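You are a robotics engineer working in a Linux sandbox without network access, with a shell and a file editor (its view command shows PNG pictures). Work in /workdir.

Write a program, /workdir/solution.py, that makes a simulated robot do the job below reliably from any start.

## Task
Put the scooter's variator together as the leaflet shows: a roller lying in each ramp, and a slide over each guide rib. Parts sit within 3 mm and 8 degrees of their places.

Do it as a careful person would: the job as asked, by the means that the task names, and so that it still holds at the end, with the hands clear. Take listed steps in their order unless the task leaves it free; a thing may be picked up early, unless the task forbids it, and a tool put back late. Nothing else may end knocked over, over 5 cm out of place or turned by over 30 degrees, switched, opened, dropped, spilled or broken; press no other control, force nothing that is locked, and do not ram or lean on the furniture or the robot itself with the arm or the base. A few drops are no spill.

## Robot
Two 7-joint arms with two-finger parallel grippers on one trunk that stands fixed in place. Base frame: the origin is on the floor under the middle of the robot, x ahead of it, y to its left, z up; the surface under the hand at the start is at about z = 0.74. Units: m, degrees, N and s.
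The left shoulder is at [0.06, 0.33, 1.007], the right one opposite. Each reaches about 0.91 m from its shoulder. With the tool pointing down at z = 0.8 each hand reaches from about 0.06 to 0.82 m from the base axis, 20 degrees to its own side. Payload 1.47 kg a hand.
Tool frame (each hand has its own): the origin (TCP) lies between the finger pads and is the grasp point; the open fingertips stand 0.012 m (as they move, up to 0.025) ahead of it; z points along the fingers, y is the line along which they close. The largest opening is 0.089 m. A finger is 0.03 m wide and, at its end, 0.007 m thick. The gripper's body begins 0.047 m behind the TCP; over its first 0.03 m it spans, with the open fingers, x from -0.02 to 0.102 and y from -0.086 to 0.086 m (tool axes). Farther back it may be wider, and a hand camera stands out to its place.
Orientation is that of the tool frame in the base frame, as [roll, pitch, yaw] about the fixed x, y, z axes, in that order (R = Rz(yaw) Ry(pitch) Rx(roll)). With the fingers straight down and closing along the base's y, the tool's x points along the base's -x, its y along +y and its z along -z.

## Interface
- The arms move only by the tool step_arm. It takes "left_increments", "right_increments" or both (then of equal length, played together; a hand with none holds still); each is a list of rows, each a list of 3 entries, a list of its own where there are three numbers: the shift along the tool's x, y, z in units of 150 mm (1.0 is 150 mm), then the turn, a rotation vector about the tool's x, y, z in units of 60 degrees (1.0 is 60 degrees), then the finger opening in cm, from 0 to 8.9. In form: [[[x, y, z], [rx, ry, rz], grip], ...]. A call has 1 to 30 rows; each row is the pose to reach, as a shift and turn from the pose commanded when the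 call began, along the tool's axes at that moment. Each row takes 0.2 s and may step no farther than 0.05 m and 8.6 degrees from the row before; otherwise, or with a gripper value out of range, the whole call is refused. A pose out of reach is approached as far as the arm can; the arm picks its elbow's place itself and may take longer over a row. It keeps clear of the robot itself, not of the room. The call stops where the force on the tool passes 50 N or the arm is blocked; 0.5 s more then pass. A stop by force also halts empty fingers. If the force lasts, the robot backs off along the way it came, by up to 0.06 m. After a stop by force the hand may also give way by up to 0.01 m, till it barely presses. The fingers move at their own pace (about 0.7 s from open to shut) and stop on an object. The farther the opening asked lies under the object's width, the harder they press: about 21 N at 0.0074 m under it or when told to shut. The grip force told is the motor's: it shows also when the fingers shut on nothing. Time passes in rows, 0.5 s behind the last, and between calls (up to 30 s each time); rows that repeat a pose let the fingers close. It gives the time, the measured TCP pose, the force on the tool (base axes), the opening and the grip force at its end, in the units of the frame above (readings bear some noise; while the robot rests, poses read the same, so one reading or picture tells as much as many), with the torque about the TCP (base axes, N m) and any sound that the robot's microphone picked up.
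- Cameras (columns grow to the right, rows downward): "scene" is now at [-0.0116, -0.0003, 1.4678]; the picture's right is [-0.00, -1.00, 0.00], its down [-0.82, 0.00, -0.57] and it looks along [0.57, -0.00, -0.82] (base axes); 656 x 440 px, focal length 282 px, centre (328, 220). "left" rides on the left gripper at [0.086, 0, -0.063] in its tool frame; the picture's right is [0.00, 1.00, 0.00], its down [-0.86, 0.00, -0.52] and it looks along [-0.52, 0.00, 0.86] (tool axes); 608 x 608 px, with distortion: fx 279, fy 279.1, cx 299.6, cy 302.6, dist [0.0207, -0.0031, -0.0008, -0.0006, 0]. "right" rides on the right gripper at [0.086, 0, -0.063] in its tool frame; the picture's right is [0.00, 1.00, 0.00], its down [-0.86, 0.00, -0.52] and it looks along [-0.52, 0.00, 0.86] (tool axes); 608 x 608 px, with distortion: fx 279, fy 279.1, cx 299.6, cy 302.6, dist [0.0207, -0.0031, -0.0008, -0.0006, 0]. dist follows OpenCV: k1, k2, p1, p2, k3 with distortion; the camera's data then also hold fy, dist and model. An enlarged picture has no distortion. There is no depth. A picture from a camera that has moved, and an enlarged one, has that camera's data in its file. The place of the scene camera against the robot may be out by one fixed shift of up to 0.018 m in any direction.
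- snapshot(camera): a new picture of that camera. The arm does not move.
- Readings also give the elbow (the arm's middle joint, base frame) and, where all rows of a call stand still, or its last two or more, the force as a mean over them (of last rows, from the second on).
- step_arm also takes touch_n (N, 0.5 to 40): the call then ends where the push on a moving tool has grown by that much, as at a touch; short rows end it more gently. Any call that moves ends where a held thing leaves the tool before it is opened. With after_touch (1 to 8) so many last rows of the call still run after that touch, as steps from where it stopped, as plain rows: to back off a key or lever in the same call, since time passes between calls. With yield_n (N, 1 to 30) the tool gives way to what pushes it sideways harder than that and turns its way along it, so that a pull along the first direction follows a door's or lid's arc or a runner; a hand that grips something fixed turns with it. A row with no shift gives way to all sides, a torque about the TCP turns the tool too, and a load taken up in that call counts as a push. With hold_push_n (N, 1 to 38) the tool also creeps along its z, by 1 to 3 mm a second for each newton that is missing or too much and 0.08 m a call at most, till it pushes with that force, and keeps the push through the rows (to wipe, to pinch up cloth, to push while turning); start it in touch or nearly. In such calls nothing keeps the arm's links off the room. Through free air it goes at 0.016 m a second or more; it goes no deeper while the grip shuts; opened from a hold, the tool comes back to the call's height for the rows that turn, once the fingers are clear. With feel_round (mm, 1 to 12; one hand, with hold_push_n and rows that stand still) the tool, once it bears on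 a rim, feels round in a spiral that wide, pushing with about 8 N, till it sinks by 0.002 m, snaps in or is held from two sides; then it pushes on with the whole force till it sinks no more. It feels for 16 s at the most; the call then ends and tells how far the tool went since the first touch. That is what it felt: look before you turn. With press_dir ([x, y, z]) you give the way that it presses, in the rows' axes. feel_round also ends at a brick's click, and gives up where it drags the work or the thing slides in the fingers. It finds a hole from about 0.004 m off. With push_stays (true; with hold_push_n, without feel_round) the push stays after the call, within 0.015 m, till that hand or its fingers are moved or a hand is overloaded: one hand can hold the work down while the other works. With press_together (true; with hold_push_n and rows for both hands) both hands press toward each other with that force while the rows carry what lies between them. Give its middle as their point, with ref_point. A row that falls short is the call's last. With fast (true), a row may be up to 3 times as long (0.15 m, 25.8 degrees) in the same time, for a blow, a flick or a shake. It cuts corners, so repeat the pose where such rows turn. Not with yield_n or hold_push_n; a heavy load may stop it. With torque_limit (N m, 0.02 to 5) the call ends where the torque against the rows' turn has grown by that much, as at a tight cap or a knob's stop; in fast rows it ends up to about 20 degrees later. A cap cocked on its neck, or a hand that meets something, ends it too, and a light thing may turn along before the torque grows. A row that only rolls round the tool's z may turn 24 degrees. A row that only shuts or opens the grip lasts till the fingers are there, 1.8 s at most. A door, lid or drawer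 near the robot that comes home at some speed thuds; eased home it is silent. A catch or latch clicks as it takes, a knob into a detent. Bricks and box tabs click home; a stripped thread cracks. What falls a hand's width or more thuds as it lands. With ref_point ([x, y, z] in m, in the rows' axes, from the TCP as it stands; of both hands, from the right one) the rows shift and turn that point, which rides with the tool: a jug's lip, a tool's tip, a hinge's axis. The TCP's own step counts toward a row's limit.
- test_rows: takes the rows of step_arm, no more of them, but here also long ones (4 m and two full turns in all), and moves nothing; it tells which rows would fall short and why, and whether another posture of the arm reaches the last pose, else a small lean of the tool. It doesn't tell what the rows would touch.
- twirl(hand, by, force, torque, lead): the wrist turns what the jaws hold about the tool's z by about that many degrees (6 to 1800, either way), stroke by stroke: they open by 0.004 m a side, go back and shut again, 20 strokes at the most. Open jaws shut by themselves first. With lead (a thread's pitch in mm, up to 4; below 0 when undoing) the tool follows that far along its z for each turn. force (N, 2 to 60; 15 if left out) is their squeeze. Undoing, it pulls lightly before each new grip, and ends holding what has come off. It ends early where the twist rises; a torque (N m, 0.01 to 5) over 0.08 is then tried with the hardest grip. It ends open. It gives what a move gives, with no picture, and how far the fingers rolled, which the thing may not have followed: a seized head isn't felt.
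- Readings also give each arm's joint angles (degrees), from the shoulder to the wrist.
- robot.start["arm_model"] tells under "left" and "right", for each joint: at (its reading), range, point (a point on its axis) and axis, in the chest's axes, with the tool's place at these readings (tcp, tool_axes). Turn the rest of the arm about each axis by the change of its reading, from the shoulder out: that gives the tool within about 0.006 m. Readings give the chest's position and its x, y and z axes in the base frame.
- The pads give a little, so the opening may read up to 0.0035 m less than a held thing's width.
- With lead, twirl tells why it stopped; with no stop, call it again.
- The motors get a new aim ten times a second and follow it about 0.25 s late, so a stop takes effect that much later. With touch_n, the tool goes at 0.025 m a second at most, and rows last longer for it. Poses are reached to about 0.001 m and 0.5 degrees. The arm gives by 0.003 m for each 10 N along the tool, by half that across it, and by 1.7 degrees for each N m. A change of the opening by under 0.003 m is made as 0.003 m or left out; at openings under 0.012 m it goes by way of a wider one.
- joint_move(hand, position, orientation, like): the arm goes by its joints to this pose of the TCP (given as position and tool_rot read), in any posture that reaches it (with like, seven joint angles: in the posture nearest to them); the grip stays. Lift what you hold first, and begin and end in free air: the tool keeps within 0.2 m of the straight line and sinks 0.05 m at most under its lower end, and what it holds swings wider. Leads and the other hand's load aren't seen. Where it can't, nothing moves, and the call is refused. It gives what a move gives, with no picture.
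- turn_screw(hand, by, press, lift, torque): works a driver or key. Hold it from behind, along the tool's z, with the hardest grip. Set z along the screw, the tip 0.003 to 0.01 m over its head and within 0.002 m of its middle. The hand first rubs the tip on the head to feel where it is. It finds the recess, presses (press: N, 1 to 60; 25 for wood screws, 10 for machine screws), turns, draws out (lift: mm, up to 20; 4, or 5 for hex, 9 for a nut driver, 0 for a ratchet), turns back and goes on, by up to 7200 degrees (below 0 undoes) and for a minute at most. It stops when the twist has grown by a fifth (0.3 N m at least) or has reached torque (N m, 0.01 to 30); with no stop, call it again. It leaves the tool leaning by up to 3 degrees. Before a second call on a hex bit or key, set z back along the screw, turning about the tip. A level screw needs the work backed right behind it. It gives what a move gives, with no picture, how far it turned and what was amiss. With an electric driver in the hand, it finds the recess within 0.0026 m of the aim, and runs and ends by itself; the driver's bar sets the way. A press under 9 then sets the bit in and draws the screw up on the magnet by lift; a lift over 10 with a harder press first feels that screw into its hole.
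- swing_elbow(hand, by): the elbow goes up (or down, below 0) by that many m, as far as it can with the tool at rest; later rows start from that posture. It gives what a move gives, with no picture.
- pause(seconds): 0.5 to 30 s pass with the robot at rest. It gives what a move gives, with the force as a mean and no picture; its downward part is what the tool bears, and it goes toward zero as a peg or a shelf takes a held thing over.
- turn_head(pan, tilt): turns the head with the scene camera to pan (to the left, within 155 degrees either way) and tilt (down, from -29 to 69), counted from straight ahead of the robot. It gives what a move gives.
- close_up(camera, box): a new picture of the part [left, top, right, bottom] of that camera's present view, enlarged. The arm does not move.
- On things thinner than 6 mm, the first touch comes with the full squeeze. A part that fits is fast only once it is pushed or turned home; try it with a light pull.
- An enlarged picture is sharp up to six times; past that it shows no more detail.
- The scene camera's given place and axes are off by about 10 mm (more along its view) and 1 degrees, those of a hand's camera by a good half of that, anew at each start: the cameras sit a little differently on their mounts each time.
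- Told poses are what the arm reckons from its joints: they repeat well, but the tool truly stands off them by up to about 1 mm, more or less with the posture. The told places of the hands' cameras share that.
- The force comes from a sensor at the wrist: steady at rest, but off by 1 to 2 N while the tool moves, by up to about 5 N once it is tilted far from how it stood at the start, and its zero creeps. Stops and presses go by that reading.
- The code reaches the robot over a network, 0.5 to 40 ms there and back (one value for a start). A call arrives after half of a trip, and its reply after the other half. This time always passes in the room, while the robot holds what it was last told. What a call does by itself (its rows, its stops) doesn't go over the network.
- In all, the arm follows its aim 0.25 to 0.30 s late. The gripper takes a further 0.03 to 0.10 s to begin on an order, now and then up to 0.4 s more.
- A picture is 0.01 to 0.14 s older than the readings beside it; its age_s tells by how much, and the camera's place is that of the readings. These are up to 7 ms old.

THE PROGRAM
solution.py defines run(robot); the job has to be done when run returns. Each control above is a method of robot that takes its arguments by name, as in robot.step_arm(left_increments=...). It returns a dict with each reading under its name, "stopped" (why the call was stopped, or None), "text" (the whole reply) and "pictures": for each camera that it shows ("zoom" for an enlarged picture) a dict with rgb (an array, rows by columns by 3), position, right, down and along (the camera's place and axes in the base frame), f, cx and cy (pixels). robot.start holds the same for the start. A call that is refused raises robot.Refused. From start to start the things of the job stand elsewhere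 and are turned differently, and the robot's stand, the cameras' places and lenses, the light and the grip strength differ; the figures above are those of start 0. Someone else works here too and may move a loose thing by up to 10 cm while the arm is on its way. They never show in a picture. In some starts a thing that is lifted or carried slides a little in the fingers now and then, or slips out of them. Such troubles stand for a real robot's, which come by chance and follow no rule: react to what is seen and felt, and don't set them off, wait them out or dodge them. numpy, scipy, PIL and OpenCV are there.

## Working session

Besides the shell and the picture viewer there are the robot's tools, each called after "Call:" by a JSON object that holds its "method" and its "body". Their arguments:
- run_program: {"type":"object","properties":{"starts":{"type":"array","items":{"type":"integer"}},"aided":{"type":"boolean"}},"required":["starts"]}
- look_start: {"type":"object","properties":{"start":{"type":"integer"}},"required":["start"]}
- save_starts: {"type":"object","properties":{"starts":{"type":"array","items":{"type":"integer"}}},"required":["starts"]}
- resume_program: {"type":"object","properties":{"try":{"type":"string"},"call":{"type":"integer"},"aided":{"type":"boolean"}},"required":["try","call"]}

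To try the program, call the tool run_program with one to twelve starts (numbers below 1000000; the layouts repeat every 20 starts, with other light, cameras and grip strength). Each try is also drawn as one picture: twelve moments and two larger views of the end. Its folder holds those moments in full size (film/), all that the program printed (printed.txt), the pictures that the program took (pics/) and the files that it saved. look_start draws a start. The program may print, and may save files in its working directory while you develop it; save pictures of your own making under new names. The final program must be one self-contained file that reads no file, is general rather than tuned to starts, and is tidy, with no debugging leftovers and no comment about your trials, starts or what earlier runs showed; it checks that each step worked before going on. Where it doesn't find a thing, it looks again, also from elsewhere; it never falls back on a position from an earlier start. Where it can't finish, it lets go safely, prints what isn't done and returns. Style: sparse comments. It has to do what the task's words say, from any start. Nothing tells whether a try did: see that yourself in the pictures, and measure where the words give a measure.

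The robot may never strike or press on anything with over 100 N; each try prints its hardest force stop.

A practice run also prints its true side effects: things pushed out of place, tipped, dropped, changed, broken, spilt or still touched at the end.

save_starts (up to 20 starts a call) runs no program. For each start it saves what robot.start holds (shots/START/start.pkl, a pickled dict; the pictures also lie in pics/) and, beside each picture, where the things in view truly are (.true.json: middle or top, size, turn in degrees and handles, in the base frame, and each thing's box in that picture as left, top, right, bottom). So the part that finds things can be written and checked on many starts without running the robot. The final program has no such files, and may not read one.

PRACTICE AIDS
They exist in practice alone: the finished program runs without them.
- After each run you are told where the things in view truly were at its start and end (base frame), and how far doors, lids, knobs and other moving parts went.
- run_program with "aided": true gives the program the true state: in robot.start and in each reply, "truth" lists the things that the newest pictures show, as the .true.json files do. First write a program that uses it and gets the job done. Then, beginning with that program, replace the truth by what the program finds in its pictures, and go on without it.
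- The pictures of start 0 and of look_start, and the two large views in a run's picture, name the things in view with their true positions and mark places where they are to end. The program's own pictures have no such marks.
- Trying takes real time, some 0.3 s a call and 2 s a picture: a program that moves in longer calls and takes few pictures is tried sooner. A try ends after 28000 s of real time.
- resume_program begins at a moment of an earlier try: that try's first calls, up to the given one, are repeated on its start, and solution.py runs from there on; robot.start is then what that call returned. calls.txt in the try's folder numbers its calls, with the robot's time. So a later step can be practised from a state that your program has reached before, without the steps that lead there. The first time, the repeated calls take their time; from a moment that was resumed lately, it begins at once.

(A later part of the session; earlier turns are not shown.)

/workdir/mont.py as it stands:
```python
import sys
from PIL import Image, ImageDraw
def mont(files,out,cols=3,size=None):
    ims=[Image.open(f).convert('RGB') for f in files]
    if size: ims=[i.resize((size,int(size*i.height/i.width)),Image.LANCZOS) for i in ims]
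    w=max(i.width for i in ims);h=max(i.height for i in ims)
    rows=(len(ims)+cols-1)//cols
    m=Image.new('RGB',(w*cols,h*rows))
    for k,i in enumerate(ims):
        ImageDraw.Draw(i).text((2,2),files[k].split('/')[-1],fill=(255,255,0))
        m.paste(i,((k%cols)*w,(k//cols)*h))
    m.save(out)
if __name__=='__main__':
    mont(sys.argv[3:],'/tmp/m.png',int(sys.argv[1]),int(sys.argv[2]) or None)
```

```bash
cd /workdir; cat pre2.py; F=$(python3 pre2.py 040_start122 040_start124 040_start125 040_start133 040_start136 040_start138 040_start154 040_start126 040_start129); echo $F; python3 mont.py 3 500 $F
```

```text
import sys,glob,os,cv2,numpy as np
# last picture with six green blobs in the housing
for r in sys.argv[1:]:
    best=None
    for f in sorted(glob.glob(f'runs/{r}/pics/*zoom.png'),key=lambda f:int(os.path.basename(f).split('_')[0])):
        im=cv2.imread(f).astype(float)+3
        if im.shape[0]!=im.shape[1]: continue
        g=np.log(im[...,1]/175)-.62*np.log(im[...,2]/190)-.38*np.log(im[...,0]/155)
        n,_,st,_=cv2.connectedComponentsWithStats(cv2.morphologyEx((g>.36).astype('u1'),cv2.MORPH_OPEN,np.ones((7,7))))
        if (st[1:,4]>1500).sum()>=6: best=f
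    print(best)
runs/040_start122/pics/234_zoom.png runs/040_start124/pics/224_zoom.png runs/040_start125/pics/228_zoom.png runs/040_start133/pics/251_zoom.png runs/040_start136/pics/201_zoom.png runs/040_start138/pics/259_zoom.png runs/040_start154/pics/208_zoom.png runs/040_start126/pics/244_zoom.png runs/040_start129/pics/198_zoom.png
```

View /tmp/m.png

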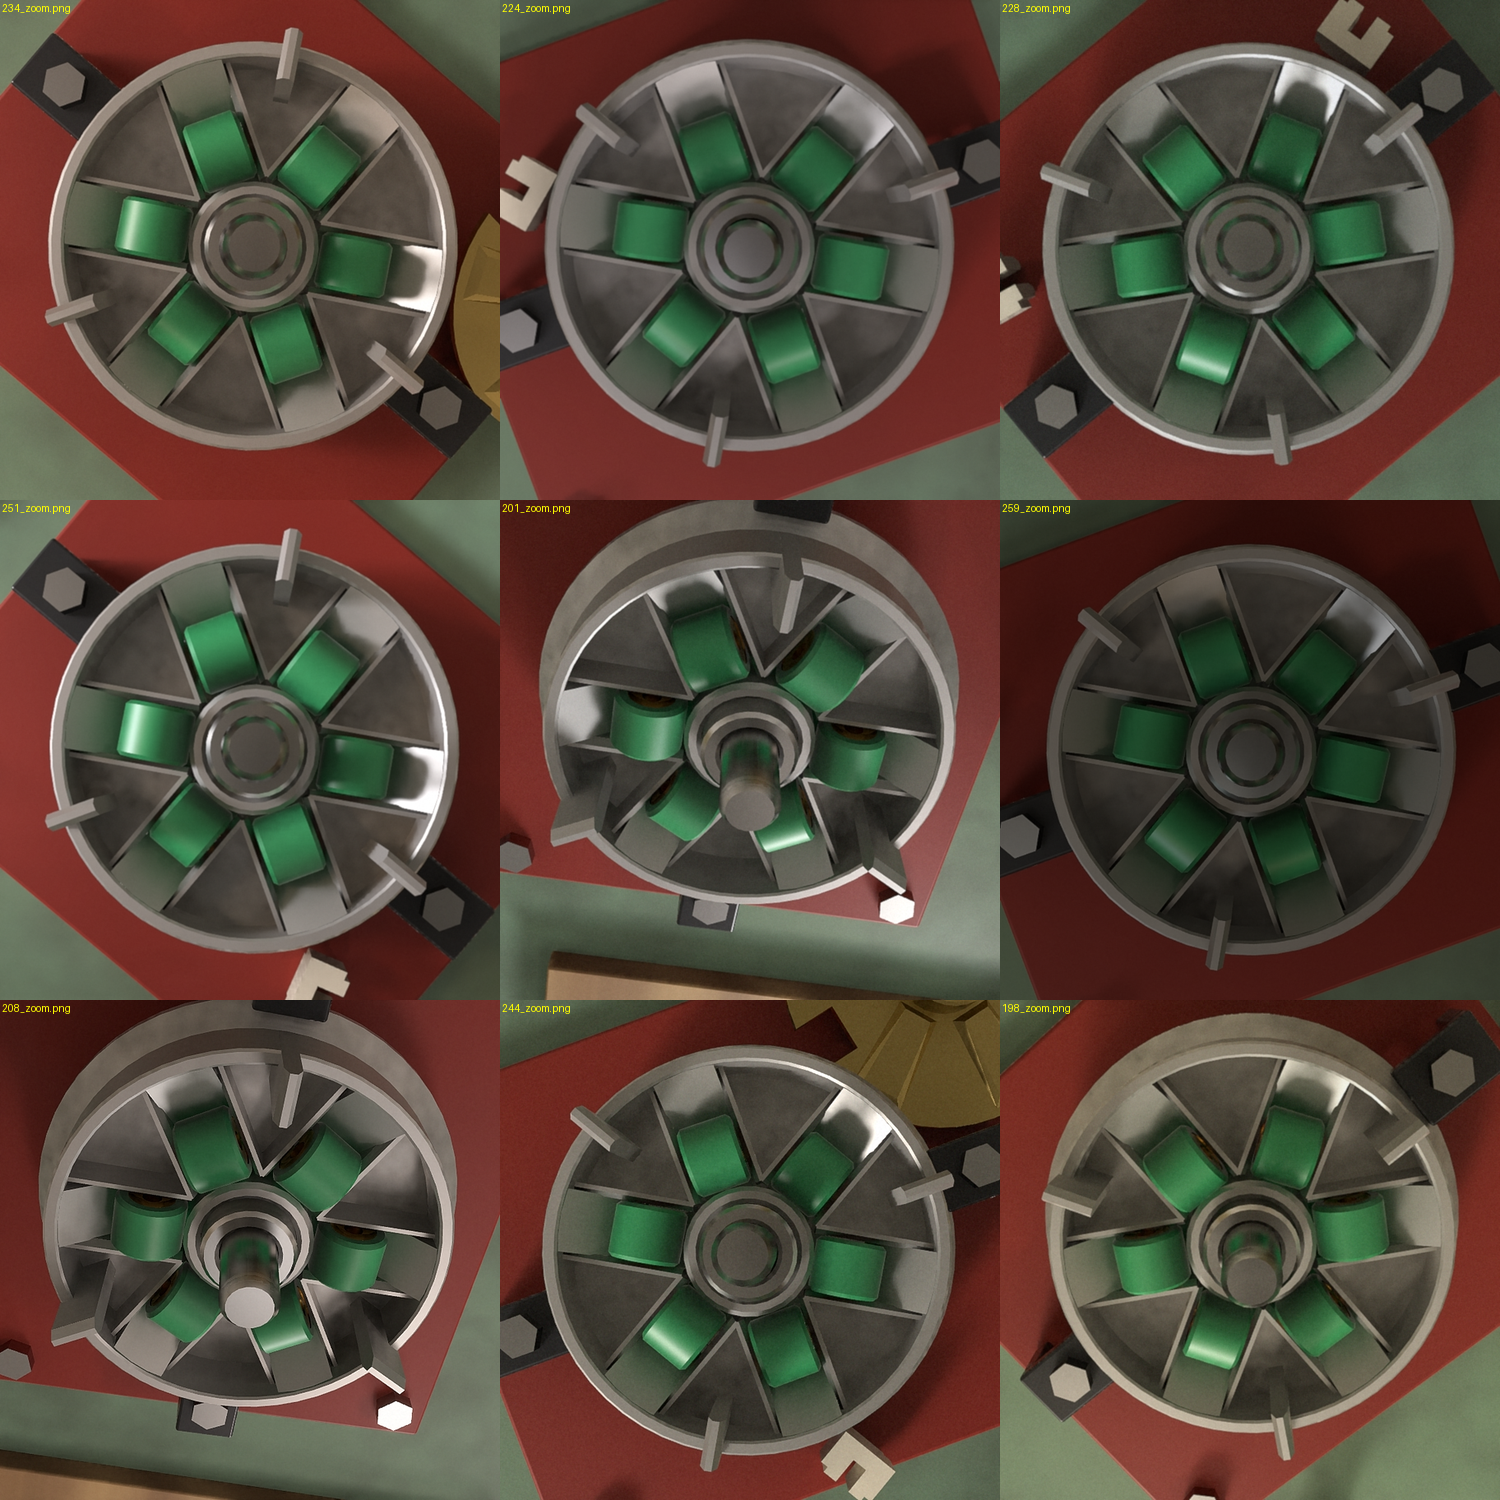

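View /workdir/runs/040_start122/film.png

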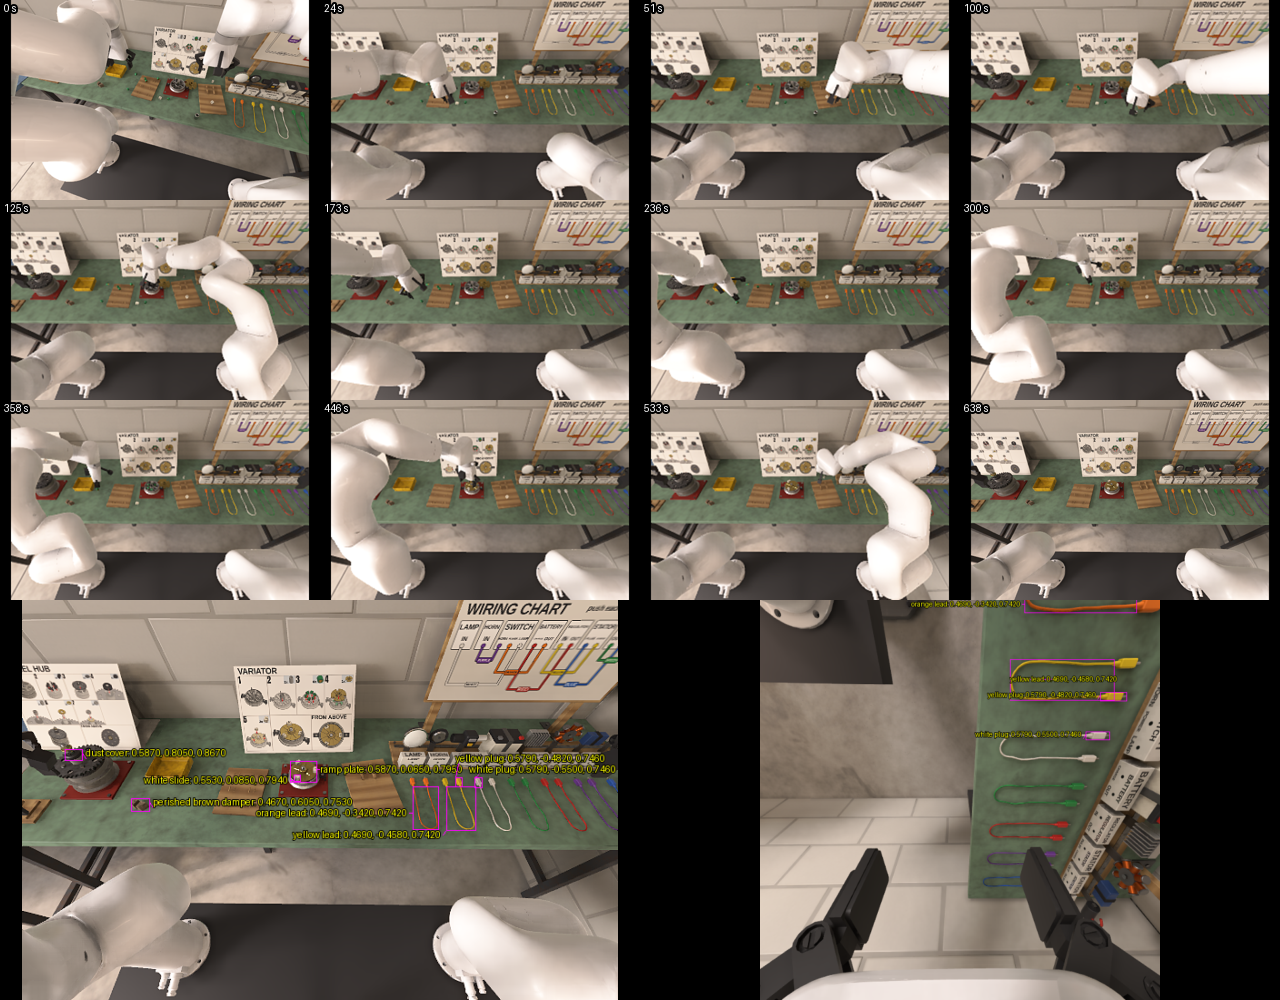

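```bash
cd /workdir; for d in runs/040_start*; do echo "== $d"; cat $d/printed.txt; done; cp solution.py dev/final_040.py; grep -n "^import\|^from" solution.py; grep -c "#" solution.py; grep -n -i "start [0-9]\|trial\|debug\|truth\|imwrite\|\.save(" solution.py; python3 -m py_compile solution.py && echo ok
```

```text
== runs/040_start122
Trying again, as a roller is no longer where it was.
Trying again, as the right arm was stopped: stopped in row 6 (right hand): the held thing left the tool; the commanded pose is now the measured one.
== runs/040_start124
== runs/040_start125
Trying again, as the fingers met something beside a sleeve.
== runs/040_start126
Trying again, as a roller is no longer where it was.
== runs/040_start129
== runs/040_start132
== runs/040_start133
Trying again, as the fingers missed a roller.
Trying again, as the left arm was stopped: stopped in row 10 (left hand): the held thing left the tool; the commanded pose is now the measured one.
== runs/040_start135
== runs/040_start136
== runs/040_start137
== runs/040_start138
== runs/040_start154
1:import heapq
2:from collections import namedtuple
3:from contextlib import suppress
4:from functools import lru_cache, reduce
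6:import cv2
7:import numpy as np
8:from scipy import ndimage
9:from scipy.spatial.transform import Rotation
10
ok
```

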